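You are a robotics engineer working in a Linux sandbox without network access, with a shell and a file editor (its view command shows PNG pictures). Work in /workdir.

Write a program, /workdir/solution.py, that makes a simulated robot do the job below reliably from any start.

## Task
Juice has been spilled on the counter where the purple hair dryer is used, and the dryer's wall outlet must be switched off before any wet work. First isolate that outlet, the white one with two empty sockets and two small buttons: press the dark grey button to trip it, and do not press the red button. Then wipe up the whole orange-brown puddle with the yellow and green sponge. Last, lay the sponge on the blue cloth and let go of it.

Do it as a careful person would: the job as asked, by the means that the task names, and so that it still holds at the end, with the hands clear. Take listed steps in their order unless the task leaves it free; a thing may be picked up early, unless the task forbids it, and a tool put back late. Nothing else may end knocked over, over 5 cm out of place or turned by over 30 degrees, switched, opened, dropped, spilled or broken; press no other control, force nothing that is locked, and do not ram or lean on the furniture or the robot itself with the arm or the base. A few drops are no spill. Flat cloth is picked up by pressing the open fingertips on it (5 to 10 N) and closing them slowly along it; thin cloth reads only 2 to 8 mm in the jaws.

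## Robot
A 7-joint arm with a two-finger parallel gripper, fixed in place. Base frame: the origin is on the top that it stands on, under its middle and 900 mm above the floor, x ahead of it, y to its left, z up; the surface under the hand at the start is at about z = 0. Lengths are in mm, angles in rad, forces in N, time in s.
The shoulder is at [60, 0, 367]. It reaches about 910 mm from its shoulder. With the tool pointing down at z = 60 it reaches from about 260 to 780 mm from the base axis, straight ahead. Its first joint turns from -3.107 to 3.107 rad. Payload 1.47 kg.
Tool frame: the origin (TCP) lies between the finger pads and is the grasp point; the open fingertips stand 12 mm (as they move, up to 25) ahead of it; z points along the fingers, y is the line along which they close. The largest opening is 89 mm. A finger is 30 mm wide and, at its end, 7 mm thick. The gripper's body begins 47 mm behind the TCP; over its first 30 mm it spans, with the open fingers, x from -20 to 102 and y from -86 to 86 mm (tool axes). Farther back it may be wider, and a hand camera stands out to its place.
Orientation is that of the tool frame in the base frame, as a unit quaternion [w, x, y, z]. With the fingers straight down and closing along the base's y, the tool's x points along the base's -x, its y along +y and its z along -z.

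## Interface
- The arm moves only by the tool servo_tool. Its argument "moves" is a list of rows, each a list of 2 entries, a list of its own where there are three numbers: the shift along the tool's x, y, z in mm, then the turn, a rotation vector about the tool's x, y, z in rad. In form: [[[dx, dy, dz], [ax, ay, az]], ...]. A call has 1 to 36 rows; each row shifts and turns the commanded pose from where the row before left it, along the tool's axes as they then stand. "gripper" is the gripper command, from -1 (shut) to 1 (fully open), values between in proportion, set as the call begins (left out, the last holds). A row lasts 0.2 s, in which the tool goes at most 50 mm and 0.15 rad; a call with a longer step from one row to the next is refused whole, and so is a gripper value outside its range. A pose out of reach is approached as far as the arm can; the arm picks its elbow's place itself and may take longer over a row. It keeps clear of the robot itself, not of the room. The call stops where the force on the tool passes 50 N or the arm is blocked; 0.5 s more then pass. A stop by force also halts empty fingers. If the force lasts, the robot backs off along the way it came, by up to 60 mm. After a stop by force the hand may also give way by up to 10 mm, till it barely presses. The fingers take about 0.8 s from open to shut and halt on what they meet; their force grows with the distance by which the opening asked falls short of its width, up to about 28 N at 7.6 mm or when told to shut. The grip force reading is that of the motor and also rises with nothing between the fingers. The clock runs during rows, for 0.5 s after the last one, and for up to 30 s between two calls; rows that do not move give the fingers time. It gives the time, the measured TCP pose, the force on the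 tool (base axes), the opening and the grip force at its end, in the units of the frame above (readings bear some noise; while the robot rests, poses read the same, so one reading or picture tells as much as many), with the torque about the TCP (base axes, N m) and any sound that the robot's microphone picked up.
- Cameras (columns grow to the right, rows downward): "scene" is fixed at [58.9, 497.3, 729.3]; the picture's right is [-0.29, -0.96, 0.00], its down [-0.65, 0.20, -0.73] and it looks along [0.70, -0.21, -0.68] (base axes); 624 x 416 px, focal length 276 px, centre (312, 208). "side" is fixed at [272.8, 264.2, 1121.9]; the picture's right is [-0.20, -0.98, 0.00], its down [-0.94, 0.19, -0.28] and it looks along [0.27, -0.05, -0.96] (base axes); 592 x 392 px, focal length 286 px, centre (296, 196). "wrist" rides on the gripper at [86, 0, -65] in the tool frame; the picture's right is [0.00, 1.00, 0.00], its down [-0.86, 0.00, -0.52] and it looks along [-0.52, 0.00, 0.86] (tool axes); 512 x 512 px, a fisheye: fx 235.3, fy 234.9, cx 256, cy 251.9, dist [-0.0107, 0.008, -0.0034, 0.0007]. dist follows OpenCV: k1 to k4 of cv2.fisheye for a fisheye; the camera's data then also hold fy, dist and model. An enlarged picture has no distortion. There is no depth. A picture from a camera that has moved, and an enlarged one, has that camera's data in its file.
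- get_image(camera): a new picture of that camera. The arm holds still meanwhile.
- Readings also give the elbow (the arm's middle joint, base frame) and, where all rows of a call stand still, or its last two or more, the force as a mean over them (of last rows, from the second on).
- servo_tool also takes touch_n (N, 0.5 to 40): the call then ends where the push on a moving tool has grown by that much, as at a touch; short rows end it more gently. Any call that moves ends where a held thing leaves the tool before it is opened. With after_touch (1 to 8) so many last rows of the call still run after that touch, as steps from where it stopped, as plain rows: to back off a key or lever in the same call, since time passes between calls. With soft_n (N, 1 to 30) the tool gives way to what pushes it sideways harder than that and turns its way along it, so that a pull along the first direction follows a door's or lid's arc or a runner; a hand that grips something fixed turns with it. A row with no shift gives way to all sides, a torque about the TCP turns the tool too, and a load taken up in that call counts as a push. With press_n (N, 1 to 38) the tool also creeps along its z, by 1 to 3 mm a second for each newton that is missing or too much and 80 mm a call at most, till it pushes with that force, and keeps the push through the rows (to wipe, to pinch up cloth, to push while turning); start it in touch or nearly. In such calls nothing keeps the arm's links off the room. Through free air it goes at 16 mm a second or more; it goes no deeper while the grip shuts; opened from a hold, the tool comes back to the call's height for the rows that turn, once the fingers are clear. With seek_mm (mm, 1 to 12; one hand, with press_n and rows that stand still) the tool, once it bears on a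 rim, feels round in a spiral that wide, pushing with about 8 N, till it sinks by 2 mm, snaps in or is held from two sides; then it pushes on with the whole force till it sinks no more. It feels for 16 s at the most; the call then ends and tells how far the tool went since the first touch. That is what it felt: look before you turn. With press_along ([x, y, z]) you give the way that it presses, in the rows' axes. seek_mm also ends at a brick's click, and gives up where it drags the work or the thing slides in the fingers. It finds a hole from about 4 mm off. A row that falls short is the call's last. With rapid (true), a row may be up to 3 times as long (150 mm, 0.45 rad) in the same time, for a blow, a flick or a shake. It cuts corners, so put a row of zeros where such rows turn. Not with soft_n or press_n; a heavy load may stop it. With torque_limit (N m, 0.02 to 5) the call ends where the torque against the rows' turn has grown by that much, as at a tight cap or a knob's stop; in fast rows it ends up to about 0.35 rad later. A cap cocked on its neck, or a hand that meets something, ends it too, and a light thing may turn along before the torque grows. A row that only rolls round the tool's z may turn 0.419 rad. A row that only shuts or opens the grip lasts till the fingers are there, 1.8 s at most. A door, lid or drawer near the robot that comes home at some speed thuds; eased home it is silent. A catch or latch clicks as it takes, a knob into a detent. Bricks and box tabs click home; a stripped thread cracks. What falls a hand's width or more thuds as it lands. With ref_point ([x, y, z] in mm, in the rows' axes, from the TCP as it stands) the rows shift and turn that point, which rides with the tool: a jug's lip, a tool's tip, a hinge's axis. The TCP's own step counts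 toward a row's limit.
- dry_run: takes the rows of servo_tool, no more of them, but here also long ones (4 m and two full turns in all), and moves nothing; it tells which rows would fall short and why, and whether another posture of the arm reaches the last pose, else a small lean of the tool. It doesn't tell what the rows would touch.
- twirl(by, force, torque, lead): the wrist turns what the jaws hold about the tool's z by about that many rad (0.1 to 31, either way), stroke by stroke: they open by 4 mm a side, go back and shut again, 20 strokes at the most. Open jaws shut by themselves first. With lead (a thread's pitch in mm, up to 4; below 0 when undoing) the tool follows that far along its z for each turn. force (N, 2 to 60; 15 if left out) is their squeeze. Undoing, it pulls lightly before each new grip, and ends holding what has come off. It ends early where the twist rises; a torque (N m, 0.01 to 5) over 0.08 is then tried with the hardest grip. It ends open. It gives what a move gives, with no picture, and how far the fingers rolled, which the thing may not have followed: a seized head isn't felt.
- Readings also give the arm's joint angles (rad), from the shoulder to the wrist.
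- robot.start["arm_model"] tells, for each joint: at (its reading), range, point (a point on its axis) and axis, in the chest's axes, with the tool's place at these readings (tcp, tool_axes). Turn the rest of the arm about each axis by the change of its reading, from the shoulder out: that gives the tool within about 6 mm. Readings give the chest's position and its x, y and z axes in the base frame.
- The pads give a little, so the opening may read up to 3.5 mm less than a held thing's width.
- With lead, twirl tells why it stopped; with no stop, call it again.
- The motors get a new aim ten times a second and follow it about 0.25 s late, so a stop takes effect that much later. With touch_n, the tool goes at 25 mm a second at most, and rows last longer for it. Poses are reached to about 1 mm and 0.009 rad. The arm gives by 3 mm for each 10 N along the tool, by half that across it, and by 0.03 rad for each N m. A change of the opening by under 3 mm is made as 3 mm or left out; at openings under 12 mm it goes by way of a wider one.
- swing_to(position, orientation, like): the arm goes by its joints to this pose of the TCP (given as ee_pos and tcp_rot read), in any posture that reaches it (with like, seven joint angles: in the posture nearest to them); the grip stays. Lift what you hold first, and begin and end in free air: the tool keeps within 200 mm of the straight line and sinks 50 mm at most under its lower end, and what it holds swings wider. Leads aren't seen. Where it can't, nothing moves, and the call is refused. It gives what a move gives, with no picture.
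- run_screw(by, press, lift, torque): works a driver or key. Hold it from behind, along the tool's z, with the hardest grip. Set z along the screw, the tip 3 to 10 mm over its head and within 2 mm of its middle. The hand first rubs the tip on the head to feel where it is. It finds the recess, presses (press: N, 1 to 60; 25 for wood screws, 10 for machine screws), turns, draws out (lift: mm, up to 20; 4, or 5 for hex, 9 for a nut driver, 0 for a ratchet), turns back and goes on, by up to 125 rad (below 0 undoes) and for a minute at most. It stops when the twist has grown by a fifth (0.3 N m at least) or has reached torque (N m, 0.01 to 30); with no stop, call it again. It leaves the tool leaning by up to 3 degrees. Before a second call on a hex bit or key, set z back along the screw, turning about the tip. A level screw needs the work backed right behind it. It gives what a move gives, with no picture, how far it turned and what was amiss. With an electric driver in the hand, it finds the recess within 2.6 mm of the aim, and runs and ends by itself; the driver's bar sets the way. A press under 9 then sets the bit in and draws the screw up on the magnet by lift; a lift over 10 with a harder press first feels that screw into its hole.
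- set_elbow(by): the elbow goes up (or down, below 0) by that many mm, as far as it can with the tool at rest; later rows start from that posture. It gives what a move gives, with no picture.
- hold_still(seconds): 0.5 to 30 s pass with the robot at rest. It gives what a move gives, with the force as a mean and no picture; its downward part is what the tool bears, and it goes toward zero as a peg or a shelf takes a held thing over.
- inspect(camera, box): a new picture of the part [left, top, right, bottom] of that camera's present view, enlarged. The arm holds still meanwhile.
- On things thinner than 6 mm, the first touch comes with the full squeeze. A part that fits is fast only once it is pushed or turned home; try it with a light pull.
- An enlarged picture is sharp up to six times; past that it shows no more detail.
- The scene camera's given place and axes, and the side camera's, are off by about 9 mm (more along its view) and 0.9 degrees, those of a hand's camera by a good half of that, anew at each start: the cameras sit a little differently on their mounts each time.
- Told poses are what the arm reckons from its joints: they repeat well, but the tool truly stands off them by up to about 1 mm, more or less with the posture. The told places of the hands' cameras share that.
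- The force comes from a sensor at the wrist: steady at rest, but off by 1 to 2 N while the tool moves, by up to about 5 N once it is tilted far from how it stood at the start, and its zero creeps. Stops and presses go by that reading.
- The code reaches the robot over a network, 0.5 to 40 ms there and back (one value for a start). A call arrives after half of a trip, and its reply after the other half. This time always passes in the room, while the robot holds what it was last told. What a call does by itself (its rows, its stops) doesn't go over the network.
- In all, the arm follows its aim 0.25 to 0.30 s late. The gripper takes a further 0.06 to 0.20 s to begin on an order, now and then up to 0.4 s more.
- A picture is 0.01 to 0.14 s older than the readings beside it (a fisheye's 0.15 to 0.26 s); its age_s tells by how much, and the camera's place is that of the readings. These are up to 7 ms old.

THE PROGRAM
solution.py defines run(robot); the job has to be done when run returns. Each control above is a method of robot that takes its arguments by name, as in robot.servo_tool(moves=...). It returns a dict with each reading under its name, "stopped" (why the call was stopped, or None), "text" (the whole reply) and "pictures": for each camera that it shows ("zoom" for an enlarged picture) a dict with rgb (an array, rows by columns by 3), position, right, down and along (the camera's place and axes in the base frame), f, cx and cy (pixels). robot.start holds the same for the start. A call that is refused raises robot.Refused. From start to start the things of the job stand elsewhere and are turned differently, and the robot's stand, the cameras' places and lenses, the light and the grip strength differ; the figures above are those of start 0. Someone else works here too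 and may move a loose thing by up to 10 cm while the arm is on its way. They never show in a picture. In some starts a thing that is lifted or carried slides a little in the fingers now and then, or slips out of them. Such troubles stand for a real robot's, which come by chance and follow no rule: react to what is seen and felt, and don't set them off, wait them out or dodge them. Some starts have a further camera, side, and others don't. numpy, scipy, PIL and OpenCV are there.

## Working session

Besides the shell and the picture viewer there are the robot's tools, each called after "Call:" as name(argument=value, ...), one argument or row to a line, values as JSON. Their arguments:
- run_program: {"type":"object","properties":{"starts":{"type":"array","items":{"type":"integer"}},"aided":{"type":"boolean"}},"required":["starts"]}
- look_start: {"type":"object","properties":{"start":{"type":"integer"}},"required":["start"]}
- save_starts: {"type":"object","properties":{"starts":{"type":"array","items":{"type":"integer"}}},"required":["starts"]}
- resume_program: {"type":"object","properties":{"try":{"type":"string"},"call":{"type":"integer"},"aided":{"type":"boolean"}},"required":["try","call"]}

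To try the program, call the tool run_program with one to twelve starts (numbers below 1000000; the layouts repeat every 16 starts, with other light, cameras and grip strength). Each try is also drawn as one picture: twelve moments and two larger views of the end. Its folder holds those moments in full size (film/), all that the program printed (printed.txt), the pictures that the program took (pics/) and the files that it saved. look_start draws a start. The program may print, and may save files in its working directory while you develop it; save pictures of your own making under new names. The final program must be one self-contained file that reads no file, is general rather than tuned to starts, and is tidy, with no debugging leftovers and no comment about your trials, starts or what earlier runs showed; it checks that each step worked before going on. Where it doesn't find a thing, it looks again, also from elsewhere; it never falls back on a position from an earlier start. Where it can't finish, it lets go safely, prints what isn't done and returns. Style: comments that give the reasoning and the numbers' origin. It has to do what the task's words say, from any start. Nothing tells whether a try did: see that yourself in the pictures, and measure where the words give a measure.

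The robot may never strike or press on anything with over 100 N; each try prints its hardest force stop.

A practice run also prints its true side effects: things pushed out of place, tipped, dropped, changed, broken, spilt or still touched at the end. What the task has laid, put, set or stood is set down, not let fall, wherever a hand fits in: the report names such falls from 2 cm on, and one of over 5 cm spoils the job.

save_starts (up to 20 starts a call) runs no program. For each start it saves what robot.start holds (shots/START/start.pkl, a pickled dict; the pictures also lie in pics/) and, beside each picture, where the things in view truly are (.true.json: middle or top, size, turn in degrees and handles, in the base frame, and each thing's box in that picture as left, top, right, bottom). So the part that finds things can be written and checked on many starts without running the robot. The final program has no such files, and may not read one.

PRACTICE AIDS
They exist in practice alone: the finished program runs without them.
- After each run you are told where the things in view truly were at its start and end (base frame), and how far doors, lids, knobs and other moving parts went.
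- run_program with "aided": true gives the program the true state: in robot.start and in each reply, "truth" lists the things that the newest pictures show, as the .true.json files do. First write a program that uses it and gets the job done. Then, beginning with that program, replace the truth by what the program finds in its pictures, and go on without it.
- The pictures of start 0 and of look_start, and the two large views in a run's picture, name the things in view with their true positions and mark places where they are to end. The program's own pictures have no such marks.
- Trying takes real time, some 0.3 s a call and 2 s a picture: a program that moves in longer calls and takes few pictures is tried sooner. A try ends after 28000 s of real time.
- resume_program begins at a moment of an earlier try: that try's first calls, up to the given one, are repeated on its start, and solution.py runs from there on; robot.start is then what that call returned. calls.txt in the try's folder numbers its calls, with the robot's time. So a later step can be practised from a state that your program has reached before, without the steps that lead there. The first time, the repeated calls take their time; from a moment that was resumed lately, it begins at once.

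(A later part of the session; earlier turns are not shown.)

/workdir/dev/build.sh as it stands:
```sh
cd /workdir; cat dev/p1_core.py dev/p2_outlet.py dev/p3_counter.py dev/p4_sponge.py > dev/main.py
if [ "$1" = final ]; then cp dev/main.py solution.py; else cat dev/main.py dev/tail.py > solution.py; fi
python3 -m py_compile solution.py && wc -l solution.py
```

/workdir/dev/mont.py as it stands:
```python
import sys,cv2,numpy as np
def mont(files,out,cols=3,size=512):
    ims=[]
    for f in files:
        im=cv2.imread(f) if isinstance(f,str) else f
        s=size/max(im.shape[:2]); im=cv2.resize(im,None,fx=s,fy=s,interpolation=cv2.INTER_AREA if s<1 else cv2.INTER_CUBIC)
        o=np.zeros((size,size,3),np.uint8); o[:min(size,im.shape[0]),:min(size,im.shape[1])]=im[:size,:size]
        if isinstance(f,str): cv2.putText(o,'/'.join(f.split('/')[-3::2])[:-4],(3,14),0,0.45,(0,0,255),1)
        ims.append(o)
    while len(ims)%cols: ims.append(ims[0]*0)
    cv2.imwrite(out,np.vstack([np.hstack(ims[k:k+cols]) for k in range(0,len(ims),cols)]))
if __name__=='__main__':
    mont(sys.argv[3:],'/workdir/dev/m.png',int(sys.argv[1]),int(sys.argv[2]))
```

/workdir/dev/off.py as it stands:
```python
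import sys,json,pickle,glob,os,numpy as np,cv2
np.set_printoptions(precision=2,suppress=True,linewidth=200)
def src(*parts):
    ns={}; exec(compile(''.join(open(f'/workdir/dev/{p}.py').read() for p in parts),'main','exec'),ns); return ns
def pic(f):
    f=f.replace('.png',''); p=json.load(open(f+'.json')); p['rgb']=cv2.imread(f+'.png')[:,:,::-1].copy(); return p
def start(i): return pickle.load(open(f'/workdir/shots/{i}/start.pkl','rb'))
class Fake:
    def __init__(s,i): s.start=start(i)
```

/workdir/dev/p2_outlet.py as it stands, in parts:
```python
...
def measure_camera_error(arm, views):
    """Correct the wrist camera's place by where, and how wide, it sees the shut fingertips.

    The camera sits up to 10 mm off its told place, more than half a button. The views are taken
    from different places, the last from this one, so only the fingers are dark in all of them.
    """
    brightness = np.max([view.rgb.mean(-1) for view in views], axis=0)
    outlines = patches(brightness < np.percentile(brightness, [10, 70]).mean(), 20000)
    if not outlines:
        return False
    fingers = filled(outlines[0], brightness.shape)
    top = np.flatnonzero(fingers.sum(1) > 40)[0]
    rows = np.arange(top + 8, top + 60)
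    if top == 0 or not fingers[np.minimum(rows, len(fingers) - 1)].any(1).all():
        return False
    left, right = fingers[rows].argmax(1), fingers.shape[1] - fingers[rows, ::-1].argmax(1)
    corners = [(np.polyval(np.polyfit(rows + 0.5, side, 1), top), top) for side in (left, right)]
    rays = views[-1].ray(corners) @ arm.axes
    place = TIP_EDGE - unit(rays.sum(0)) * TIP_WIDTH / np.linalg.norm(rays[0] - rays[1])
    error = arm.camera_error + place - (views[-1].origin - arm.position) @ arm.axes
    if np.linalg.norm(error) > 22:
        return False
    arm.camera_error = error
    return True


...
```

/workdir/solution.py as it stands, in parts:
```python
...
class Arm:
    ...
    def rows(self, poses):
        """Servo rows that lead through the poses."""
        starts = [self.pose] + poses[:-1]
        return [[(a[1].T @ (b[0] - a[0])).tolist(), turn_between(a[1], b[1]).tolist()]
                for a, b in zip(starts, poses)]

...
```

View /workdir/dev/m.png

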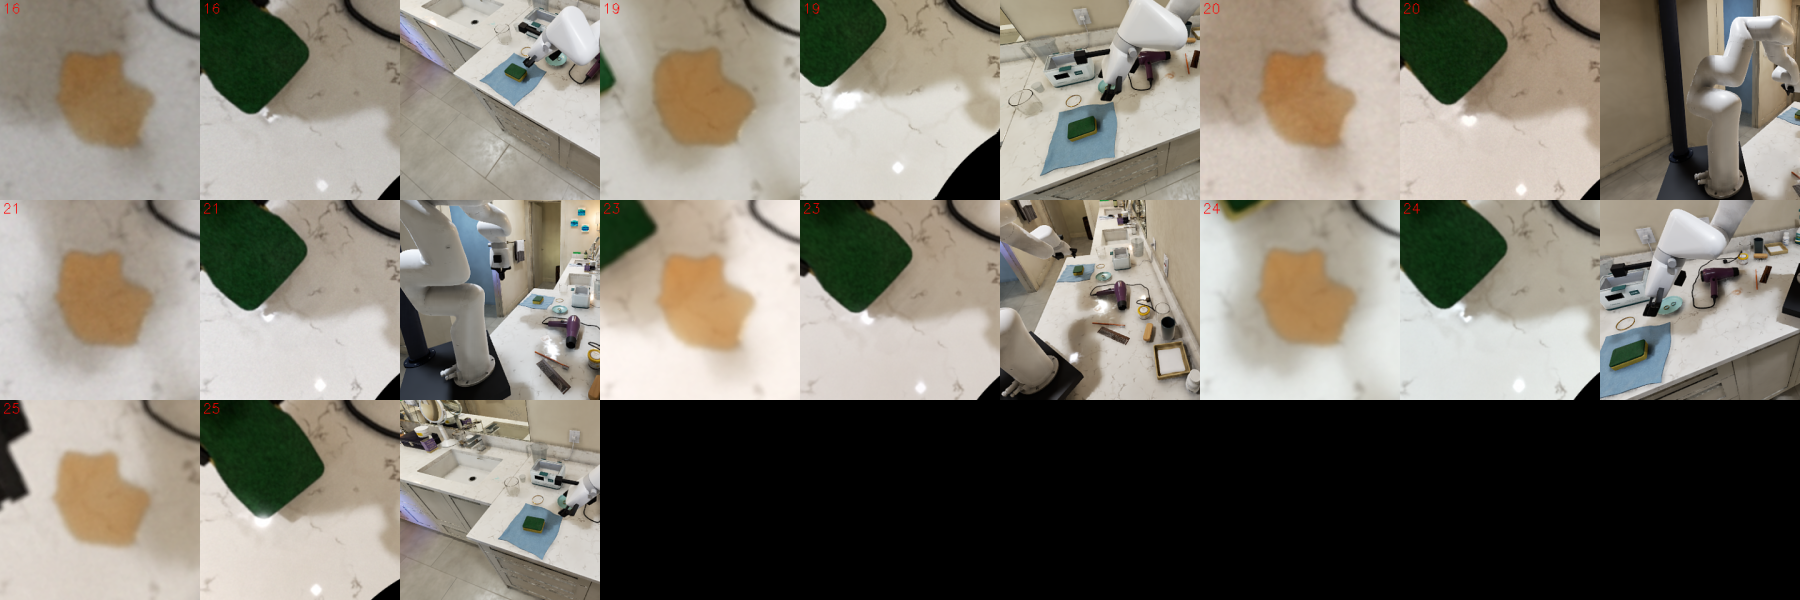

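```bash
cd /workdir && cat dev/ends.py; cat dev/tail.py | head -80; ls runs/013_start16 runs/013_start16/film; cat runs/013_start16/printed.txt
```

```text
# wiped area as the program's last check saw it (top-down, contrast raised), and the last film frame
import sys; sys.path.insert(0,'/workdir/dev')
from off import *
from mont import mont
import re
n=src('p1_core','p2_outlet','p3_counter')
ims=[]
for d in sorted(glob.glob(f'/workdir/runs/{sys.argv[1]}_start*'),key=lambda d:int(d.split('start')[-1])):
    fs=sorted(glob.glob(d+'/pics/*wrist.png'))
    ps=[pic(f) for f in fs]
    plan=n['Map'](n['SHOULDER'],1150,3.0)
    z=int(os.path.basename(sorted(glob.glob(d+'/pics/*zoom.png'))[-1])[:3])
    after=[p for f,p in zip(fs,ps) if int(os.path.basename(f)[:3])>z]
    looks=[n['Colours'](n['View'](p)) for p in after[:4]]
    pud=n['find_puddle'](plan,plan.agreed(looks,'juice'),plan.agreed(looks,'bare'))
    if pud is None: print(d,'no puddle in first 4'); continue
    m=n['Map'](pud.mean(0),100,0.8)
    low=[p for p in after if 130<p['position'][2]<175 and abs(p['along'][2]+0.855)<0.03]
    row=[after[2]]+low[-1:]
    for p in row:
        im=n['View'](p).sample(p['rgb'],m.points).clip(0,255).astype(np.uint8)[:,:,::-1].copy()
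        cv2.putText(im,d.split('start')[-1],(3,16),0,0.55,(0,0,255),1); ims.append(im)
    if len(row)<2: ims.append(im*0)
    f=cv2.imread(sorted(glob.glob(d+'/film/*.png'))[-1]); h,w=f.shape[:2]
    ims.append(f[h-int(h*.8):,w//10:w//10+int(h*.8)])
mont(ims,'/workdir/dev/m.png',6 if len(ims)<=18 else 9,250 if len(ims)<=18 else 200)


# ---- development logging (not part of the final program)
def _instrument():
    import functools, time, builtins
    log = open('log.txt', 'w', buffering=1); st = {'d': 0, 'arm': None}
    def fmt(v):
        if isinstance(v, Sponge): return 'Sponge(%s %.0f %.0fx%.0f)' % (v.centre[:2].round(), np.degrees(v.heading), v.length, v.width)
        if isinstance(v, np.ndarray): return str(v.round(2).tolist()) if v.size <= 7 else ('pts%d@%s' % (len(v), v.mean(0).round()) if len(v) and v.shape != (3, 3) else '.')
        if isinstance(v, (tuple, list)): return '(' + ','.join(fmt(x) for x in v[:4]) + ')'
        if isinstance(v, (float, np.floating)): return '%.3f' % v
        if isinstance(v, (bool, int, str, type(None), np.bool_, np.integer)): return str(v)
        return type(v).__name__
    def wrapf(name, f):
        @functools.wraps(f)
        def g(*a, **k):
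            if a and isinstance(a[0], Arm): st['arm'] = a[0]
            st['d'] += 1; t = time.process_time(); out = 'EXC'
            try:
                r = f(*a, **k); out = fmt(r); return r
            except Exception as e:
                out = 'EXC ' + str(e)[:200]; raise
            finally:
                st['d'] -= 1; rd = st['arm'].reading if st['arm'] else {}
                extra = ' err ' + fmt(st['arm'].camera_error) if name == 'measure_camera_error' else ''
                log.write('%s%s -> %s%s | t=%s p=%s F=%s gap=%s/%s q=%s cpu=%.1f\n' % (' ' * st['d'], name, out, extra, rd.get('time'), rd.get('ee_pos'), rd.get('wrist_force'), rd.get('finger_gap'), rd.get('finger_force'), np.round(rd.get('joint angles', []), 1).tolist(), time.process_time() - t))
        return g
    G = globals()
    for n in 'search_outlet measure_camera_error aim_at_button lamp_glow trip_outlet find_sponge find_cloth find_puddle plan_grasps sponge_near reach_for held_offset pick_sponge carry_to bear_down wiping_heading wipe juice_left clean_up resting_place lay_on_cloth let_go drag_sponge roomier_shifts bring_over_cloth wet_work'.split():
        if n in G: G[n] = wrapf(n, G[n])
    cf = Arm.can_follow
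    def can(self, poses):
        some = poses[::-(len(poses) // 36 + 1)][::-1]; r = self.robot.dry_run(moves=self.rows(some))
        if 'would fall short' in r: log.write('%s  [dry %d rows to %s: %s]\n' % (' ' * st['d'], len(some), fmt(poses[-1][0]), r['text'][:330].replace('\n', ' ')))
        return 'would fall short' not in r
    Arm.can_follow = can
    Arm._swing = wrapf('_swing', Arm._swing)
    servo = Arm.servo
    def logged(self, rows, **k):
        r = servo(self, rows, **k); heard = self.reading.get('heard')
        if r or heard: log.write('%s  [servo %s stopped=%s heard=%s F=%s p=%s]\n' % (' ' * st['d'], k, (r or '')[:110], heard, self.reading['wrist_force'], self.reading['ee_pos']))
        return r
    Arm.servo = logged
_instrument()
runs/013_start16:
calls.txt
film
film.png
log.txt
pics
printed.txt
solution.py

runs/013_start16/film:
00_0s.png
01_12s.png
02_29s.png
03_40s.png
04_54s.png
05_67s.png
06_83s.png
07_98s.png
08_112s.png
09_128s.png
10_150s.png
11_165s.png
mode ('slip', 'wipe', 1, 0.6)
Setback: injected slip.
Done: the outlet is tripped, the puddle wiped up, and the sponge lies on the cloth.
```

```bash
cd /workdir && python3 - <<'E'
p='dev/p2_outlet.py'; s=open(p).read()
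old="    if top == 0 or not fingers[np.minimum(rows, len(fingers) - 1)].any(1).all():\n"
new="    if top == 0 or rows[-1] >= len(fingers) or not fingers[rows].any(1).all():\n"
assert old in s; open(p,'w').write(s.replace(old,new))
E
sh dev/build.sh final; awk 'length>110{print FILENAME": "FNR": "length}' solution.py
python3 - <<'E'
import ast,re
src=open('/workdir/solution.py').read(); t=ast.parse(src)
names=set()
for n in ast.walk(t):
    if isinstance(n,(ast.FunctionDef,ast.ClassDef)): names.add(n.name)
for n in t.body:
    if isinstance(n,ast.Assign):
        for x in ast.walk(n.targets[0]):
            if isinstance(x,ast.Name): names.add(x.id)
print('used once only:',[n for n in names if len(re.findall(r'\b'+n+r'\b',src))<2])
# unused locals
for f in ast.walk(t):
    if isinstance(f,ast.FunctionDef):
        st={x.id for x in ast.walk(f) if isinstance(x,ast.Name) and isinstance(x.ctx,ast.Store)}|{a.arg for a in f.args.args}
        ld={x.id for x in ast.walk(f) if isinstance(x,ast.Name) and isinstance(x.ctx,ast.Load)}
        u=st-ld-{'_','self'}
        if u: print(f.name,u)
print([l for l in src.splitlines() if re.search(r'\b(open\(|trial|tries|truth|debug|start \d)',l)])
E
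md5sum solution.py
```

```text
1293 solution.py
used once only: []
[]
1d16d19913e295657893a68bf75c993a  solution.py
```

Call:
run_program(
  starts=[3200,3217,3234,3251,3268,3285,3302,3319,3336,3353,3370,3387],
  aided=false,
)

```text
start 3200: the program ran to its end; ended at 124 s after 113 calls; force stops 0; side effects: none; picture: runs/014_start3200/film.png
truly, at the start (base frame, mm): sponge middle [275.0, 210.0, 16.0]; blue cleaning cloth middle [622.0, 580.0, 3.0], its own corners [[638.0, 750.0, 9.0], [457.0, 604.0, 3.0], [608.0, 422.0, 5.0], [785.0, 566.0, 4.0]], 100% lying open
truly, at the end (base frame, mm): outlet test button middle [799.0, -107.0, 207.0], slid to -0.0 (shut 0.0, open 2.0); sponge middle [619.0, 585.0, 21.0]; blue cleaning cloth middle [622.0, 580.0, 3.0], its own corners [[638.0, 750.0, 9.0], [457.0, 604.0, 3.0], [608.0, 422.0, 5.0], [785.0, 566.0, 4.0]], 100% lying open; gold band ring middle [685.0, 367.0, 6.0], turned -95.0 degrees; ring dish middle [679.0, 354.0, 9.0], turned -135.0 degrees; sapphire ring middle [673.0, 336.0, 6.0], turned -95.0 degrees; gold bangle middle [778.0, 495.0, 2.0], turned -95.0 degrees; cleaner start key middle [825.0, 388.0, 70.0], slid to -0.0 (shut 0.0, open 2.0); top dressing drawer middle [659.0, 506.0, -132.0], slid to 0.0 (shut 0.0, open 420.0); cleaner lid middle [903.0, 370.0, 110.0], turned to -0.0 degrees (shut 0.0, open 100.0); hair dryer middle [523.0, 134.0, 32.0], turned -135.0 degrees; tumbler middle [898.0, 601.0, 46.0], turned -135.0 degrees; ultrasonic cleaner middle [905.0, 368.0, 53.0], turned -135.0 degrees
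truly, parts that move: outlet reset button slides from 0 (shut) to 2 (open) mm: -0 at the start, -0 to -0 on the way, -0 at the end; outlet test button slides from 0 (shut) to 2 (open) mm: -0 at the start, -0 to 1.3 on the way, -0 at the end; dryer switch slides from 0 (shut) to 12 (open) mm: -0 at the start, -0 to -0 on the way, -0 at the end; top dressing drawer slides from 0 (shut) to 420 (open) mm: 0 at the start, 0 to 0 on the way, 0 at the end; cleaner start key slides from 0 (shut) to 2 (open) mm: -0 at the start, -0 to -0 on the way, -0 at the end; cleaner lid turns from 0 (shut) to 100 (open) degrees: -0 at the start, -0 to -0 on the way, -0 at the end; second dressing drawer slides from 0 (shut) to 420 (open) mm: 0 at the start, 0 to 0 on the way, 0 at the end
Done: the outlet is tripped, the puddle wiped up, and the sponge lies on the cloth.

start 3217: the program ran to its end; ended at 124 s after 114 calls; force stops 0; side effects: none; picture: runs/014_start3217/film.png
truly, at the start (base frame, mm): outlet test button middle [728.0, -107.0, 207.0], slid to -0.0 (shut 0.0, open 2.0); sponge middle [142.0, 269.0, 16.0]; blue cleaning cloth middle [551.0, 580.0, 3.0], its own corners [[567.0, 750.0, 9.0], [386.0, 604.0, 3.0], [537.0, 422.0, 5.0], [714.0, 566.0, 4.0]], 100% lying open; dryer switch middle [490.0, 161.0, 57.0], slid to -0.0 (shut 0.0, open 12.0); hair dryer middle [453.0, 134.0, 32.0], turned -135.0 degrees; dryer cord middle [553.0, 50.0, 24.0]; sapphire ring middle [602.0, 336.0, 6.0], turned -95.0 degrees; ring dish middle [608.0, 354.0, 9.0], turned -135.0 degrees; gold band ring middle [614.0, 367.0, 6.0], turned -95.0 degrees; orange toothbrush middle [311.0, 6.0, 4.0], turned 20.0 degrees; outlet reset button middle [715.0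, -120.0, 207.0], slid to -0.0 (shut 0.0, open 2.0); lid middle [463.0, -124.0, 48.0], turned -65.0 degrees
truly, at the end (base frame, mm): outlet test button middle [728.0, -107.0, 207.0], slid to -0.0 (shut 0.0, open 2.0); sponge middle [554.0, 576.0, 21.0]; blue cleaning cloth middle [551.0, 580.0, 3.0], its own corners [[567.0, 750.0, 9.0], [386.0, 604.0, 3.0], [537.0, 422.0, 5.0], [714.0, 566.0, 4.0]], 100% lying open; gold band ring middle [614.0, 367.0, 6.0], turned -95.0 degrees; ring dish middle [608.0, 354.0, 9.0], turned -135.0 degrees; sapphire ring middle [602.0, 336.0, 6.0], turned -95.0 degrees; gold bangle middle [707.0, 495.0, 2.0], turned -95.0 degrees; cleaner start key middle [754.0, 388.0, 70.0], slid to -0.0 (shut 0.0, open 2.0); top dressing drawer middle [588.0, 506.0, -132.0], slid to 0.0 (shut 0.0, open 420.0); cleaner lid middle [832.0, 370.0, 110.0], turned to -0.0 degrees (shut 0.0, open 100.0); hair dryer middle [453.0, 134.0, 32.0], turned -135.0 degrees; ultrasonic cleaner middle [834.0, 368.0, 53.0], turned -135.0 degrees; tumbler middle [827.0, 601.0, 46.0], turned -135.0 degrees
truly, parts that move: outlet test button slides from 0 (shut) to 2 (open) mm: -0 at the start, -0 to 1 on the way, -0 at the end; dryer switch slides from 0 (shut) to 12 (open) mm: -0 at the start, -0 to -0 on the way, -0 at the end; outlet reset button slides from 0 (shut) to 2 (open) mm: -0 at the start, -0 to -0 on the way, -0 at the end; top dressing drawer slides from 0 (shut) to 420 (open) mm: 0 at the start, 0 to 0 on the way, 0 at the end; cleaner start key slides from 0 (shut) to 2 (open) mm: -0 at the start, -0 to -0 on the way, -0 at the end; cleaner lid turns from 0 (shut) to 100 (open) degrees: -0 at the start, -0 to -0 on the way, -0 at the end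; second dressing drawer slides from 0 (shut) to 420 (open) mm: 0 at the start, 0 to 0 on the way, 0 at the end
Done: the outlet is tripped, the puddle wiped up, and the sponge lies on the cloth.

start 3234: the program ran to its end; ended at 130 s after 117 calls; force stops 0; side effects: none; picture: runs/014_start3234/film.png
truly, at the start (base frame, mm): outlet test button middle [799.0, -107.0, 207.0], slid to -0.0 (shut 0.0, open 2.0); sponge middle [197.0, 99.0, 16.0]; blue cleaning cloth middle [622.0, 580.0, 3.0], its own corners [[638.0, 750.0, 9.0], [457.0, 604.0, 3.0], [608.0, 422.0, 5.0], [785.0, 566.0, 4.0]], 100% lying open; lid middle [534.0, -124.0, 48.0], turned -65.0 degrees; small cream jar middle [534.0, -124.0, 25.0], turned -65.0 degrees; nail brush middle [446.0, -212.0, 17.0], turned -159.0 degrees; orange toothbrush middle [381.0, 6.0, 4.0], turned 20.0 degrees; outlet reset button middle [786.0, -120.0, 207.0], slid to -0.0 (shut 0.0, open 2.0); comb middle [350.0, -60.0, 2.0], turned -83.0 degrees; tumbler middle [566.0, -226.0, 46.0], turned -135.0 degrees; toothbrush cup middle [495.0, -297.0, 50.0], turned -135.0 degrees; dryer plug middle [639.0, -73.0, 11.0], turned -135.0 degrees; hair dryer middle [523.0, 134.0, 32.0], turned -135.0 degrees; dryer cord middle [624.0, 50.0, 24.0]; dryer switch middle [561.0, 161.0, 57.0], slid to -0.0 (shut 0.0, open 12.0); tissue tray middle [385.0, -371.0, 15.0], turned -141.0 degrees
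truly, at the end (base frame, mm): outlet test button middle [799.0, -107.0, 207.0], slid to -0.0 (shut 0.0, open 2.0); sponge middle [627.0, 567.0, 21.0]; blue cleaning cloth middle [622.0, 580.0, 3.0], its own corners [[638.0, 750.0, 9.0], [457.0, 604.0, 3.0], [608.0, 421.0, 5.0], [785.0, 566.0, 4.0]], 100% lying open; gold band ring middle [685.0, 367.0, 6.0], turned -95.0 degrees; ring dish middle [679.0, 354.0, 9.0], turned -135.0 degrees; sapphire ring middle [673.0, 336.0, 6.0], turned -95.0 degrees; gold bangle middle [778.0, 495.0, 2.0], turned -95.0 degrees; cleaner start key middle [825.0, 388.0, 70.0], slid to -0.0 (shut 0.0, open 2.0); cleaner lid middle [903.0, 370.0, 110.0], turned to -0.0 degrees (shut 0.0, open 100.0); hair dryer middle [523.0, 134.0, 32.0], turned -135.0 degrees; ultrasonic cleaner middle [905.0, 368.0, 53.0], turned -135.0 degrees; tumbler middle [898.0, 601.0, 46.0], turned -135.0 degrees
truly, parts that move: outlet test button slides from 0 (shut) to 2 (open) mm: -0 at the start, -0 to 1.3 on the way, -0 at the end; outlet reset button slides from 0 (shut) to 2 (open) mm: -0 at the start, -0 to -0 on the way, -0 at the end; dryer switch slides from 0 (shut) to 12 (open) mm: -0 at the start, -0 to -0 on the way, -0 at the end; cleaner lid turns from 0 (shut) to 100 (open) degrees: -0 at the start, -0 to -0 on the way, -0 at the end; cleaner start key slides from 0 (shut) to 2 (open) mm: -0 at the start, -0 to -0 on the way, -0 at the end
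Done: the outlet is tripped, the puddle wiped up, and the sponge lies on the cloth.

start 3251: the program ran to its end; ended at 125 s after 109 calls; force stops 0; side effects: none; picture: runs/014_start3251/film.png
truly, at the start (base frame, mm): sponge middle [271.0, 320.0, 16.0]; blue cleaning cloth middle [586.0, 545.0, 3.0], its own corners [[603.0, 715.0, 9.0], [422.0, 568.0, 3.0], [572.0, 386.0, 5.0], [749.0, 531.0, 4.0]], 100% lying open; dryer switch middle [525.0, 126.0, 57.0], slid to -0.0 (shut 0.0, open 12.0); hair dryer middle [488.0, 98.0, 32.0], turned -135.0 degrees; dryer cord middle [589.0, 15.0, 24.0]; orange toothbrush middle [346.0, -30.0, 4.0], turned 20.0 degrees; lid middle [499.0, -159.0, 48.0], turned -65.0 degrees; small cream jar middle [499.0, -159.0, 25.0], turned -65.0 degrees; comb middle [315.0, -95.0, 2.0], turned -83.0 degrees; dryer plug middle [604.0, -109.0, 11.0], turned -135.0 degrees
truly, at the end (base frame, mm): outlet test button middle [764.0, -142.0, 207.0], slid to -0.0 (shut 0.0, open 2.0); sponge middle [587.0, 542.0, 21.0]; blue cleaning cloth middle [586.0, 545.0, 3.0], its own corners [[602.0, 715.0, 9.0], [422.0, 569.0, 3.0], [572.0, 386.0, 5.0], [749.0, 531.0, 4.0]], 100% lying open; gold band ring middle [650.0, 332.0, 6.0], turned -95.0 degrees; ring dish middle [643.0, 318.0, 9.0], turned -135.0 degrees; sapphire ring middle [638.0, 301.0, 6.0], turned -95.0 degrees; gold bangle middle [742.0, 460.0, 2.0], turned -95.0 degrees; cleaner start key middle [790.0, 353.0, 70.0], slid to -0.0 (shut 0.0, open 2.0); top dressing drawer middle [624.0, 470.0, -132.0], slid to 0.0 (shut 0.0, open 420.0); cleaner lid middle [867.0, 335.0, 110.0], turned to -0.0 degrees (shut 0.0, open 100.0); hair dryer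 middle [488.0, 98.0, 32.0], turned -135.0 degrees; ultrasonic cleaner middle [870.0, 333.0, 53.0], turned -135.0 degrees; tumbler middle [863.0, 566.0, 46.0], turned -135.0 degrees
truly, parts that move: dryer switch slides from 0 (shut) to 12 (open) mm: -0 at the start, -0 to -0 on the way, -0 at the end; outlet test button slides from 0 (shut) to 2 (open) mm: -0 at the start, -0 to 0.9 on the way, -0 at the end; outlet reset button slides from 0 (shut) to 2 (open) mm: -0 at the start, -0 to -0 on the way, -0 at the end; top dressing drawer slides from 0 (shut) to 420 (open) mm: 0 at the start, 0 to 0 on the way, 0 at the end; cleaner start key slides from 0 (shut) to 2 (open) mm: -0 at the start, -0 to -0 on the way, -0 at the end; cleaner lid turns from 0 (shut) to 100 (open) degrees: -0 at the start, -0 to -0 on the way, -0 at the end; second dressing drawer slides from 0 (shut) to 420 (open) mm: 0 at the start, 0 to 0 on the way, 0 at the end
Done: the outlet is tripped, the puddle wiped up, and the sponge lies on the cloth.

start 3268: the program ran to its end; ended at 126 s after 115 calls; force stops 0; side effects: none; picture: runs/014_start3268/film.png
truly, at the start (base frame, mm): outlet test button middle [799.0, -107.0, 207.0], slid to -0.0 (shut 0.0, open 2.0); sponge middle [281.0, 213.0, 16.0]; blue cleaning cloth middle [622.0, 580.0, 3.0], its own corners [[638.0, 750.0, 9.0], [457.0, 604.0, 3.0], [608.0, 422.0, 5.0], [785.0, 566.0, 4.0]], 100% lying open; dryer switch middle [561.0, 161.0, 57.0], slid to -0.0 (shut 0.0, open 12.0); hair dryer middle [523.0, 134.0, 32.0], turned -135.0 degrees; ring dish middle [679.0, 354.0, 9.0], turned -135.0 degrees; dryer cord middle [624.0, 50.0, 24.0]
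truly, at the end (base frame, mm): outlet test button middle [799.0, -107.0, 207.0], slid to -0.0 (shut 0.0, open 2.0); sponge middle [613.0, 583.0, 21.0]; blue cleaning cloth middle [622.0, 580.0, 3.0], its own corners [[638.0, 750.0, 9.0], [457.0, 604.0, 3.0], [608.0, 422.0, 5.0], [785.0, 566.0, 4.0]], 100% lying open; gold band ring middle [685.0, 367.0, 6.0], turned -95.0 degrees; ring dish middle [679.0, 354.0, 9.0], turned -135.0 degrees; sapphire ring middle [673.0, 336.0, 6.0], turned -95.0 degrees; gold bangle middle [778.0, 495.0, 2.0], turned -95.0 degrees; cleaner start key middle [825.0, 388.0, 70.0], slid to -0.0 (shut 0.0, open 2.0); top dressing drawer middle [659.0, 506.0, -132.0], slid to 0.0 (shut 0.0, open 420.0); cleaner lid middle [903.0, 370.0, 110.0], turned to -0.0 degrees (shut 0.0, open 100.0); hair dryer middle [523.0, 134.0, 32.0], turned -135.0 degrees; tumbler middle [898.0, 601.0, 46.0], turned -135.0 degrees; ultrasonic cleaner middle [905.0, 368.0, 53.0], turned -135.0 degrees
truly, parts that move: outlet test button slides from 0 (shut) to 2 (open) mm: -0 at the start, -0 to 1.4 on the way, -0 at the end; dryer switch slides from 0 (shut) to 12 (open) mm: -0 at the start, -0 to -0 on the way, -0 at the end; outlet reset button slides from 0 (shut) to 2 (open) mm: -0 at the start, -0 to -0 on the way, -0 at the end; top dressing drawer slides from 0 (shut) to 420 (open) mm: 0 at the start, 0 to 0 on the way, 0 at the end; cleaner start key slides from 0 (shut) to 2 (open) mm: -0 at the start, -0 to -0 on the way, -0 at the end; cleaner lid turns from 0 (shut) to 100 (open) degrees: -0 at the start, -0 to -0 on the way, -0 at the end; second dressing drawer slides from 0 (shut) to 420 (open) mm: 0 at the start, 0 to 0 on the way, 0 at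 the end
Done: the outlet is tripped, the puddle wiped up, and the sponge lies on the cloth.

start 3285: the program ran to its end; ended at 121 s after 116 calls; force stops 0; side effects: none; picture: runs/014_start3285/film.png
truly, at the start (base frame, mm): sponge middle [255.0, 175.0, 16.0]; blue cleaning cloth middle [586.0, 545.0, 3.0], its own corners [[603.0, 715.0, 9.0], [422.0, 568.0, 3.0], [572.0, 386.0, 5.0], [749.0, 531.0, 4.0]], 100% lying open; dryer switch middle [525.0, 126.0, 57.0], slid to -0.0 (shut 0.0, open 12.0); hair dryer middle [488.0, 98.0, 32.0], turned -135.0 degrees; orange toothbrush middle [346.0, -30.0, 4.0], turned 20.0 degrees; dryer cord middle [589.0, 15.0, 24.0]; comb middle [315.0, -95.0, 2.0], turned -83.0 degrees
truly, at the end (base frame, mm): outlet test button middle [764.0, -142.0, 207.0], slid to -0.0 (shut 0.0, open 2.0); sponge middle [589.0, 530.0, 21.0]; blue cleaning cloth middle [586.0, 545.0, 3.0], its own corners [[603.0, 715.0, 9.0], [422.0, 568.0, 3.0], [572.0, 386.0, 5.0], [749.0, 531.0, 4.0]], 100% lying open; gold band ring middle [650.0, 332.0, 6.0], turned -95.0 degrees; ring dish middle [643.0, 318.0, 9.0], turned -135.0 degrees; sapphire ring middle [638.0, 301.0, 6.0], turned -95.0 degrees; gold bangle middle [742.0, 460.0, 2.0], turned -95.0 degrees; cleaner start key middle [790.0, 353.0, 70.0], slid to -0.0 (shut 0.0, open 2.0); cleaner lid middle [867.0, 335.0, 110.0], turned to -0.0 degrees (shut 0.0, open 100.0); hair dryer middle [488.0, 98.0, 32.0], turned -135.0 degrees; ultrasonic cleaner middle [870.0, 333.0, 53.0], turned -135.0 degrees; tumbler middle [863.0, 566.0, 46.0], turned -135.0 degrees
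truly, parts that move: dryer switch slides from 0 (shut) to 12 (open) mm: -0 at the start, -0 to -0 on the way, -0 at the end; outlet test button slides from 0 (shut) to 2 (open) mm: -0 at the start, -0 to 1.4 on the way, -0 at the end; outlet reset button slides from 0 (shut) to 2 (open) mm: -0 at the start, -0 to -0 on the way, -0 at the end; cleaner lid turns from 0 (shut) to 100 (open) degrees: -0 at the start, -0 to -0 on the way, -0 at the end; cleaner start key slides from 0 (shut) to 2 (open) mm: -0 at the start, -0 to -0 on the way, -0 at the end
Done: the outlet is tripped, the puddle wiped up, and the sponge lies on the cloth.

start 3302: the program ran to its end; ended at 124 s after 122 calls; force stops 0; side effects: none; picture: runs/014_start3302/film.png
truly, at the start (base frame, mm): outlet test button middle [591.0, 489.0, 207.0], slid to -0.0 (shut 0.0, open 2.0); sponge middle [26.0, 415.0, 16.0]; blue cleaning cloth middle [-20.0, 850.0, 3.0], its own corners [[-129.0, 982.0, 9.0], [-153.0, 750.0, 3.0], [82.0, 728.0, 5.0], [105.0, 955.0, 4.0]], 100% lying open; outlet reset button middle [591.0, 470.0, 207.0], slid to -0.0 (shut 0.0, open 2.0); lid middle [415.0, 290.0, 48.0], turned -20.0 degrees; small cream jar middle [415.0, 290.0, 25.0], turned -20.0 degrees; dryer plug middle [454.0, 400.0, 11.0], turned -90.0 degrees; tumbler middle [510.0, 240.0, 46.0], turned -90.0 degrees; dryer cord middle [356.0, 476.0, 24.0]; hair dryer middle [226.0, 465.0, 32.0], turned -90.0 degrees; dryer switch middle [233.0, 510.0, 57.0], slid to -0.0 (shut 0.0, open 12.0); nail brush middle [415.0, 165.0, 17.0], turned -114.0 degrees; toothbrush cup middle [510.0, 140.0, 50.0], turned -90.0 degrees; orange toothbrush middle [216.0, 274.0, 4.0], turned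 65.0 degrees
truly, at the end (base frame, mm): outlet test button middle [591.0, 489.0, 207.0], slid to -0.0 (shut 0.0, open 2.0); sponge middle [11.0, 822.0, 21.0]; blue cleaning cloth middle [-20.0, 850.0, 3.0], its own corners [[-129.0, 982.0, 9.0], [-153.0, 750.0, 3.0], [82.0, 727.0, 5.0], [105.0, 955.0, 4.0]], 100% lying open; gold band ring middle [175.0, 744.0, 6.0], turned -50.0 degrees; ring dish middle [180.0, 730.0, 9.0], turned -90.0 degrees; sapphire ring middle [188.0, 713.0, 6.0], turned -50.0 degrees; cleaner start key middle [259.0, 858.0, 70.0], slid to -0.0 (shut 0.0, open 2.0); gold bangle middle [150.0, 900.0, 2.0], turned -50.0 degrees; hair dryer middle [226.0, 465.0, 32.0], turned -90.0 degrees; cleaner lid middle [327.0, 900.0, 110.0], turned to -0.0 degrees (shut 0.0, open 100.0); ultrasonic cleaner middle [330.0, 900.0, 53.0], turned -90.0 degrees; tumbler middle [160.0, 1060.0, 46.0], turned -90.0 degrees; dryer cord middle [356.0, 476.0, 24.0]
truly, parts that move: outlet test button slides from 0 (shut) to 2 (open) mm: -0 at the start, -0 to 1.4 on the way, -0 at the end; outlet reset button slides from 0 (shut) to 2 (open) mm: -0 at the start, -0 to -0 on the way, -0 at the end; dryer switch slides from 0 (shut) to 12 (open) mm: -0 at the start, -0 to -0 on the way, -0 at the end; spray bottle trigger turns from 0 (shut) to 20 (open) degrees: -0 at the start, -0 to -0 on the way, -0 at the end; cleaner start key slides from 0 (shut) to 2 (open) mm: -0 at the start, -0 to -0 on the way, -0 at the end; cleaner lid turns from 0 (shut) to 100 (open) degrees: -0 at the start, -0 to -0 on the way, -0 at the end
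Done: the outlet is tripped, the puddle wiped up, and the sponge lies on the cloth.

start 3319: the program ran to its end; ended at 124 s after 113 calls; force stops 0; side effects: none; picture: runs/014_start3319/film.png
truly, at the start (base frame, mm): outlet test button middle [799.0, -107.0, 207.0], slid to -0.0 (shut 0.0, open 2.0); sponge middle [338.0, 306.0, 16.0]; blue cleaning cloth middle [622.0, 580.0, 3.0], its own corners [[638.0, 750.0, 9.0], [457.0, 604.0, 3.0], [608.0, 422.0, 5.0], [785.0, 566.0, 4.0]], 100% lying open; lid middle [534.0, -124.0, 48.0], turned -65.0 degrees; orange toothbrush middle [381.0, 6.0, 4.0], turned 20.0 degrees; small cream jar middle [534.0, -124.0, 25.0], turned -65.0 degrees; dryer switch middle [561.0, 161.0, 57.0], slid to -0.0 (shut 0.0, open 12.0); hair dryer middle [523.0, 134.0, 32.0], turned -135.0 degrees; comb middle [350.0, -60.0, 2.0], turned -83.0 degrees; dryer cord middle [624.0, 50.0, 24.0]; outlet reset button middle [786.0, -120.0, 207.0], slid to -0.0 (shut 0.0, open 2.0); nail brush middle [446.0, -212.0, 17.0], turned -159.0 degrees; dryer plug middle [639.0, -73.0, 11.0], turned -135.0 degrees; tumbler middle [566.0, -226.0, 46.0], turned -135.0 degrees; toothbrush cup middle [495.0, -297.0, 50.0], turned -135.0 degrees
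truly, at the end (base frame, mm): outlet test button middle [799.0, -107.0, 207.0], slid to -0.0 (shut 0.0, open 2.0); sponge middle [620.0, 576.0, 21.0]; blue cleaning cloth middle [622.0, 580.0, 3.0], its own corners [[638.0, 750.0, 9.0], [457.0, 604.0, 3.0], [608.0, 422.0, 5.0], [785.0, 566.0, 4.0]], 100% lying open; gold band ring middle [685.0, 367.0, 6.0], turned -95.0 degrees; ring dish middle [679.0, 354.0, 9.0], turned -135.0 degrees; sapphire ring middle [673.0, 336.0, 6.0], turned -95.0 degrees; gold bangle middle [778.0, 495.0, 2.0], turned -95.0 degrees; cleaner start key middle [825.0, 388.0, 70.0], slid to -0.0 (shut 0.0, open 2.0); top dressing drawer middle [659.0, 506.0, -132.0], slid to 0.0 (shut 0.0, open 420.0); cleaner lid middle [903.0, 370.0, 110.0], turned to -0.0 degrees (shut 0.0, open 100.0); hair dryer middle [523.0, 134.0, 32.0], turned -135.0 degrees; ultrasonic cleaner middle [905.0, 368.0, 53.0], turned -135.0 degrees; tumbler middle [898.0, 601.0, 46.0], turned -135.0 degrees
truly, parts that move: outlet test button slides from 0 (shut) to 2 (open) mm: -0 at the start, -0 to 0.9 on the way, -0 at the end; dryer switch slides from 0 (shut) to 12 (open) mm: -0 at the start, -0 to -0 on the way, -0 at the end; outlet reset button slides from 0 (shut) to 2 (open) mm: -0 at the start, -0 to -0 on the way, -0 at the end; top dressing drawer slides from 0 (shut) to 420 (open) mm: 0 at the start, 0 to 0 on the way, 0 at the end; cleaner start key slides from 0 (shut) to 2 (open) mm: -0 at the start, -0 to -0 on the way, -0 at the end; cleaner lid turns from 0 (shut) to 100 (open) degrees: -0 at the start, -0 to -0 on the way, -0 at the end; second dressing drawer slides from 0 (shut) to 420 (open) mm: 0 at the start, 0 to 0 on the way, 0 at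 the end
Done: the outlet is tripped, the puddle wiped up, and the sponge lies on the cloth.

start 3336: the program ran to its end; ended at 127 s after 116 calls; force stops 0; side effects: none; picture: runs/014_start3336/film.png
truly, at the start (base frame, mm): outlet test button middle [764.0, -142.0, 207.0], slid to -0.0 (shut 0.0, open 2.0); sponge middle [341.0, 208.0, 16.0]; blue cleaning cloth middle [586.0, 545.0, 3.0], its own corners [[603.0, 715.0, 9.0], [422.0, 568.0, 3.0], [572.0, 386.0, 5.0], [749.0, 531.0, 4.0]], 100% lying open
truly, at the end (base frame, mm): outlet test button middle [764.0, -142.0, 207.0], slid to -0.0 (shut 0.0, open 2.0); sponge middle [575.0, 544.0, 21.0]; blue cleaning cloth middle [586.0, 545.0, 3.0], its own corners [[603.0, 715.0, 9.0], [422.0, 569.0, 3.0], [572.0, 385.0, 5.0], [749.0, 531.0, 4.0]], 100% lying open; gold band ring middle [650.0, 332.0, 6.0], turned -95.0 degrees; ring dish middle [643.0, 318.0, 9.0], turned -135.0 degrees; sapphire ring middle [638.0, 301.0, 6.0], turned -95.0 degrees; gold bangle middle [742.0, 460.0, 2.0], turned -95.0 degrees; cleaner start key middle [790.0, 353.0, 70.0], slid to -0.0 (shut 0.0, open 2.0); dryer switch middle [525.0, 126.0, 57.0], slid to -0.0 (shut 0.0, open 12.0); cleaner lid middle [867.0, 335.0, 110.0], turned to -0.0 degrees (shut 0.0, open 100.0); hair dryer middle [488.0, 98.0, 32.0], turned -135.0 degrees; ultrasonic cleaner middle [870.0, 333.0, 53.0], turned -135.0 degrees; tumbler middle [863.0, 566.0, 46.0], turned -135.0 degrees
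truly, parts that move: outlet test button slides from 0 (shut) to 2 (open) mm: -0 at the start, -0 to 0.9 on the way, -0 at the end; dryer switch slides from 0 (shut) to 12 (open) mm: -0 at the start, -0 to -0 on the way, -0 at the end; outlet reset button slides from 0 (shut) to 2 (open) mm: -0 at the start, -0 to -0 on the way, -0 at the end; cleaner lid turns from 0 (shut) to 100 (open) degrees: -0 at the start, -0 to -0 on the way, -0 at the end; cleaner start key slides from 0 (shut) to 2 (open) mm: -0 at the start, -0 to -0 on the way, -0 at the end
Done: the outlet is tripped, the puddle wiped up, and the sponge lies on the cloth.

start 3353: the program ran to its end; ended at 126 s after 114 calls; force stops 0; side effects: none; picture: runs/014_start3353/film.png
truly, at the start (base frame, mm): outlet test button middle [693.0, -142.0, 207.0], slid to -0.0 (shut 0.0, open 2.0); sponge middle [201.0, 213.0, 16.0]; blue cleaning cloth middle [516.0, 545.0, 3.0], its own corners [[532.0, 715.0, 9.0], [351.0, 568.0, 3.0], [502.0, 386.0, 5.0], [678.0, 531.0, 4.0]], 100% lying open; dryer switch middle [454.0, 125.0, 57.0], slid to -0.0 (shut 0.0, open 12.0); sapphire ring middle [567.0, 301.0, 6.0], turned -95.0 degrees; ring dish middle [573.0, 318.0, 9.0], turned -135.0 degrees; hair dryer middle [417.0, 98.0, 32.0], turned -135.0 degrees; cleaner start key middle [719.0, 353.0, 70.0], slid to -0.0 (shut 0.0, open 2.0); cleaner lid middle [797.0, 335.0, 110.0], turned to -0.0 degrees (shut 0.0, open 100.0); dryer cord middle [518.0, 14.0, 24.0]; gold bangle middle [672.0, 460.0, 2.0], turned -95.0 degrees
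truly, at the end (base frame, mm): outlet test button middle [693.0, -142.0, 207.0], slid to -0.0 (shut 0.0, open 2.0); sponge middle [511.0, 546.0, 21.0]; blue cleaning cloth middle [516.0, 545.0, 3.0], its own corners [[532.0, 715.0, 9.0], [351.0, 568.0, 3.0], [502.0, 386.0, 5.0], [678.0, 531.0, 4.0]], 100% lying open; gold band ring middle [579.0, 332.0, 6.0], turned -95.0 degrees; ring dish middle [573.0, 318.0, 9.0], turned -135.0 degrees; sapphire ring middle [567.0, 301.0, 6.0], turned -95.0 degrees; gold bangle middle [672.0, 460.0, 2.0], turned -95.0 degrees; cleaner start key middle [719.0, 353.0, 70.0], slid to -0.0 (shut 0.0, open 2.0); top dressing drawer middle [553.0, 470.0, -132.0], slid to 0.0 (shut 0.0, open 420.0); hair dryer middle [417.0, 98.0, 32.0], turned -135.0 degrees; cleaner lid middle [797.0, 335.0, 110.0], turned to -0.0 degrees (shut 0.0, open 100.0); ultrasonic cleaner middle [799.0, 332.0, 53.0], turned -135.0 degrees; tumbler middle [792.0, 566.0, 46.0], turned -135.0 degrees
truly, parts that move: outlet test button slides from 0 (shut) to 2 (open) mm: -0 at the start, -0 to 1.4 on the way, -0 at the end; dryer switch slides from 0 (shut) to 12 (open) mm: -0 at the start, -0 to -0 on the way, -0 at the end; cleaner start key slides from 0 (shut) to 2 (open) mm: -0 at the start, -0 to -0 on the way, -0 at the end; cleaner lid turns from 0 (shut) to 100 (open) degrees: -0 at the start, -0 to -0 on the way, -0 at the end; outlet reset button slides from 0 (shut) to 2 (open) mm: -0 at the start, -0 to -0 on the way, -0 at the end; top dressing drawer slides from 0 (shut) to 420 (open) mm: 0 at the start, 0 to 0 on the way, 0 at the end; second dressing drawer slides from 0 (shut) to 420 (open) mm: 0 at the start, 0 to 0 on the way, 0 at the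 end
Done: the outlet is tripped, the puddle wiped up, and the sponge lies on the cloth.

start 3370: the program ran to its end; ended at 124 s after 115 calls; force stops 0; side effects: none; picture: runs/014_start3370/film.png
truly, at the start (base frame, mm): outlet test button middle [728.0, -177.0, 207.0], slid to -0.0 (shut 0.0, open 2.0); sponge middle [156.0, 238.0, 16.0]; blue cleaning cloth middle [551.0, 510.0, 3.0], its own corners [[567.0, 680.0, 9.0], [387.0, 533.0, 3.0], [537.0, 351.0, 5.0], [714.0, 495.0, 4.0]], 100% lying open; lid middle [463.0, -194.0, 48.0], turned -65.0 degrees; outlet reset button middle [715.0, -191.0, 207.0], slid to -0.0 (shut 0.0, open 2.0); small cream jar middle [463.0, -194.0, 25.0], turned -65.0 degrees; tumbler middle [495.0, -297.0, 46.0], turned -135.0 degrees; nail brush middle [375.0, -283.0, 17.0], turned -159.0 degrees; dryer plug middle [569.0, -144.0, 11.0], turned -135.0 degrees; dryer cord middle [553.0, -21.0, 24.0]; hair dryer middle [453.0, 63.0, 32.0], turned -135.0 degrees; orange toothbrush middle [311.0, -65.0, 4.0], turned 20.0 degrees; dryer switch middle [490.0, 90.0, 57.0], slid to -0.0 (shut 0.0, open 12.0); comb middle [279.0, -131.0, 2.0], turned -83.0 degrees; toothbrush cup middle [424.0, -368.0, 50.0], turned -135.0 degrees
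truly, at the end (base frame, mm): outlet test button middle [728.0, -177.0, 207.0], slid to -0.0 (shut 0.0, open 2.0); sponge middle [555.0, 506.0, 21.0]; blue cleaning cloth middle [551.0, 509.0, 3.0], its own corners [[567.0, 680.0, 9.0], [386.0, 533.0, 3.0], [537.0, 350.0, 5.0], [713.0, 496.0, 4.0]], 100% lying open; gold band ring middle [614.0, 296.0, 6.0], turned -95.0 degrees; ring dish middle [608.0, 283.0, 9.0], turned -135.0 degrees; sapphire ring middle [602.0, 265.0, 6.0], turned -95.0 degrees; gold bangle middle [707.0, 424.0, 2.0], turned -95.0 degrees; cleaner start key middle [754.0, 318.0, 70.0], slid to -0.0 (shut 0.0, open 2.0); top dressing drawer middle [588.0, 435.0, -132.0], slid to 0.0 (shut 0.0, open 420.0); hair dryer middle [453.0, 63.0, 32.0], turned -135.0 degrees; cleaner lid middle [832.0, 299.0, 110.0], turned to -0.0 degrees (shut 0.0, open 100.0); ultrasonic cleaner middle [834.0, 297.0, 53.0], turned -135.0 degrees; tumbler middle [827.0, 530.0, 46.0], turned -135.0 degrees
truly, parts that move: outlet test button slides from 0 (shut) to 2 (open) mm: -0 at the start, -0 to 1.3 on the way, -0 at the end; outlet reset button slides from 0 (shut) to 2 (open) mm: -0 at the start, -0 to -0 on the way, -0 at the end; dryer switch slides from 0 (shut) to 12 (open) mm: -0 at the start, -0 to -0 on the way, -0 at the end; top dressing drawer slides from 0 (shut) to 420 (open) mm: 0 at the start, 0 to 0 on the way, 0 at the end; cleaner start key slides from 0 (shut) to 2 (open) mm: -0 at the start, -0 to -0 on the way, -0 at the end; cleaner lid turns from 0 (shut) to 100 (open) degrees: -0 at the start, -0 to -0 on the way, -0 at the end; second dressing drawer slides from 0 (shut) to 420 (open) mm: 0 at the start, 0 to 0 on the way, 0 at the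 end
Done: the outlet is tripped, the puddle wiped up, and the sponge lies on the cloth.

start 3387: the program ran to its end; ended at 125 s after 113 calls; force stops 0; side effects: none; picture: runs/014_start3387/film.png
truly, at the start (base frame, mm): sponge middle [250.0, 243.0, 16.0]; blue cleaning cloth middle [586.0, 545.0, 3.0], its own corners [[603.0, 715.0, 9.0], [422.0, 568.0, 3.0], [572.0, 386.0, 5.0], [749.0, 531.0, 4.0]], 100% lying open; lid middle [499.0, -159.0, 48.0], turned -65.0 degrees; nail brush middle [410.0, -247.0, 17.0], turned -159.0 degrees; small cream jar middle [499.0, -159.0, 25.0], turned -65.0 degrees; toothbrush cup middle [460.0, -332.0, 50.0], turned -135.0 degrees; tumbler middle [530.0, -262.0, 46.0], turned -135.0 degrees; comb middle [315.0, -95.0, 2.0], turned -83.0 degrees; orange toothbrush middle [346.0, -30.0, 4.0], turned 20.0 degrees; tissue tray middle [350.0, -407.0, 15.0], turned -141.0 degrees; dryer plug middle [604.0, -109.0, 11.0], turned -135.0 degrees
truly, at the end (base frame, mm): outlet test button middle [764.0, -142.0, 207.0], slid to -0.0 (shut 0.0, open 2.0); sponge middle [580.0, 545.0, 21.0]; blue cleaning cloth middle [586.0, 545.0, 3.0], its own corners [[603.0, 715.0, 9.0], [422.0, 568.0, 3.0], [572.0, 386.0, 5.0], [749.0, 531.0, 4.0]], 100% lying open; gold band ring middle [650.0, 332.0, 6.0], turned -95.0 degrees; ring dish middle [643.0, 318.0, 9.0], turned -135.0 degrees; sapphire ring middle [638.0, 301.0, 6.0], turned -95.0 degrees; gold bangle middle [742.0, 460.0, 2.0], turned -95.0 degrees; cleaner start key middle [790.0, 353.0, 70.0], slid to -0.0 (shut 0.0, open 2.0); cleaner lid middle [867.0, 335.0, 110.0], turned to -0.0 degrees (shut 0.0, open 100.0); hair dryer middle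 [488.0, 98.0, 32.0], turned -135.0 degrees; tumbler middle [863.0, 566.0, 46.0], turned -135.0 degrees; ultrasonic cleaner middle [870.0, 333.0, 53.0], turned -135.0 degrees
truly, parts that move: dryer switch slides from 0 (shut) to 12 (open) mm: -0 at the start, -0 to -0 on the way, -0 at the end; outlet test button slides from 0 (shut) to 2 (open) mm: -0 at the start, -0 to 1.7 on the way, -0 at the end; outlet reset button slides from 0 (shut) to 2 (open) mm: -0 at the start, -0 to -0 on the way, -0 at the end; cleaner lid turns from 0 (shut) to 100 (open) degrees: -0 at the start, -0 to -0 on the way, -0 at the end; cleaner start key slides from 0 (shut) to 2 (open) mm: -0 at the start, -0 to -0 on the way, -0 at the end
Done: the outlet is tripped, the puddle wiped up, and the sponge lies on the cloth.
```

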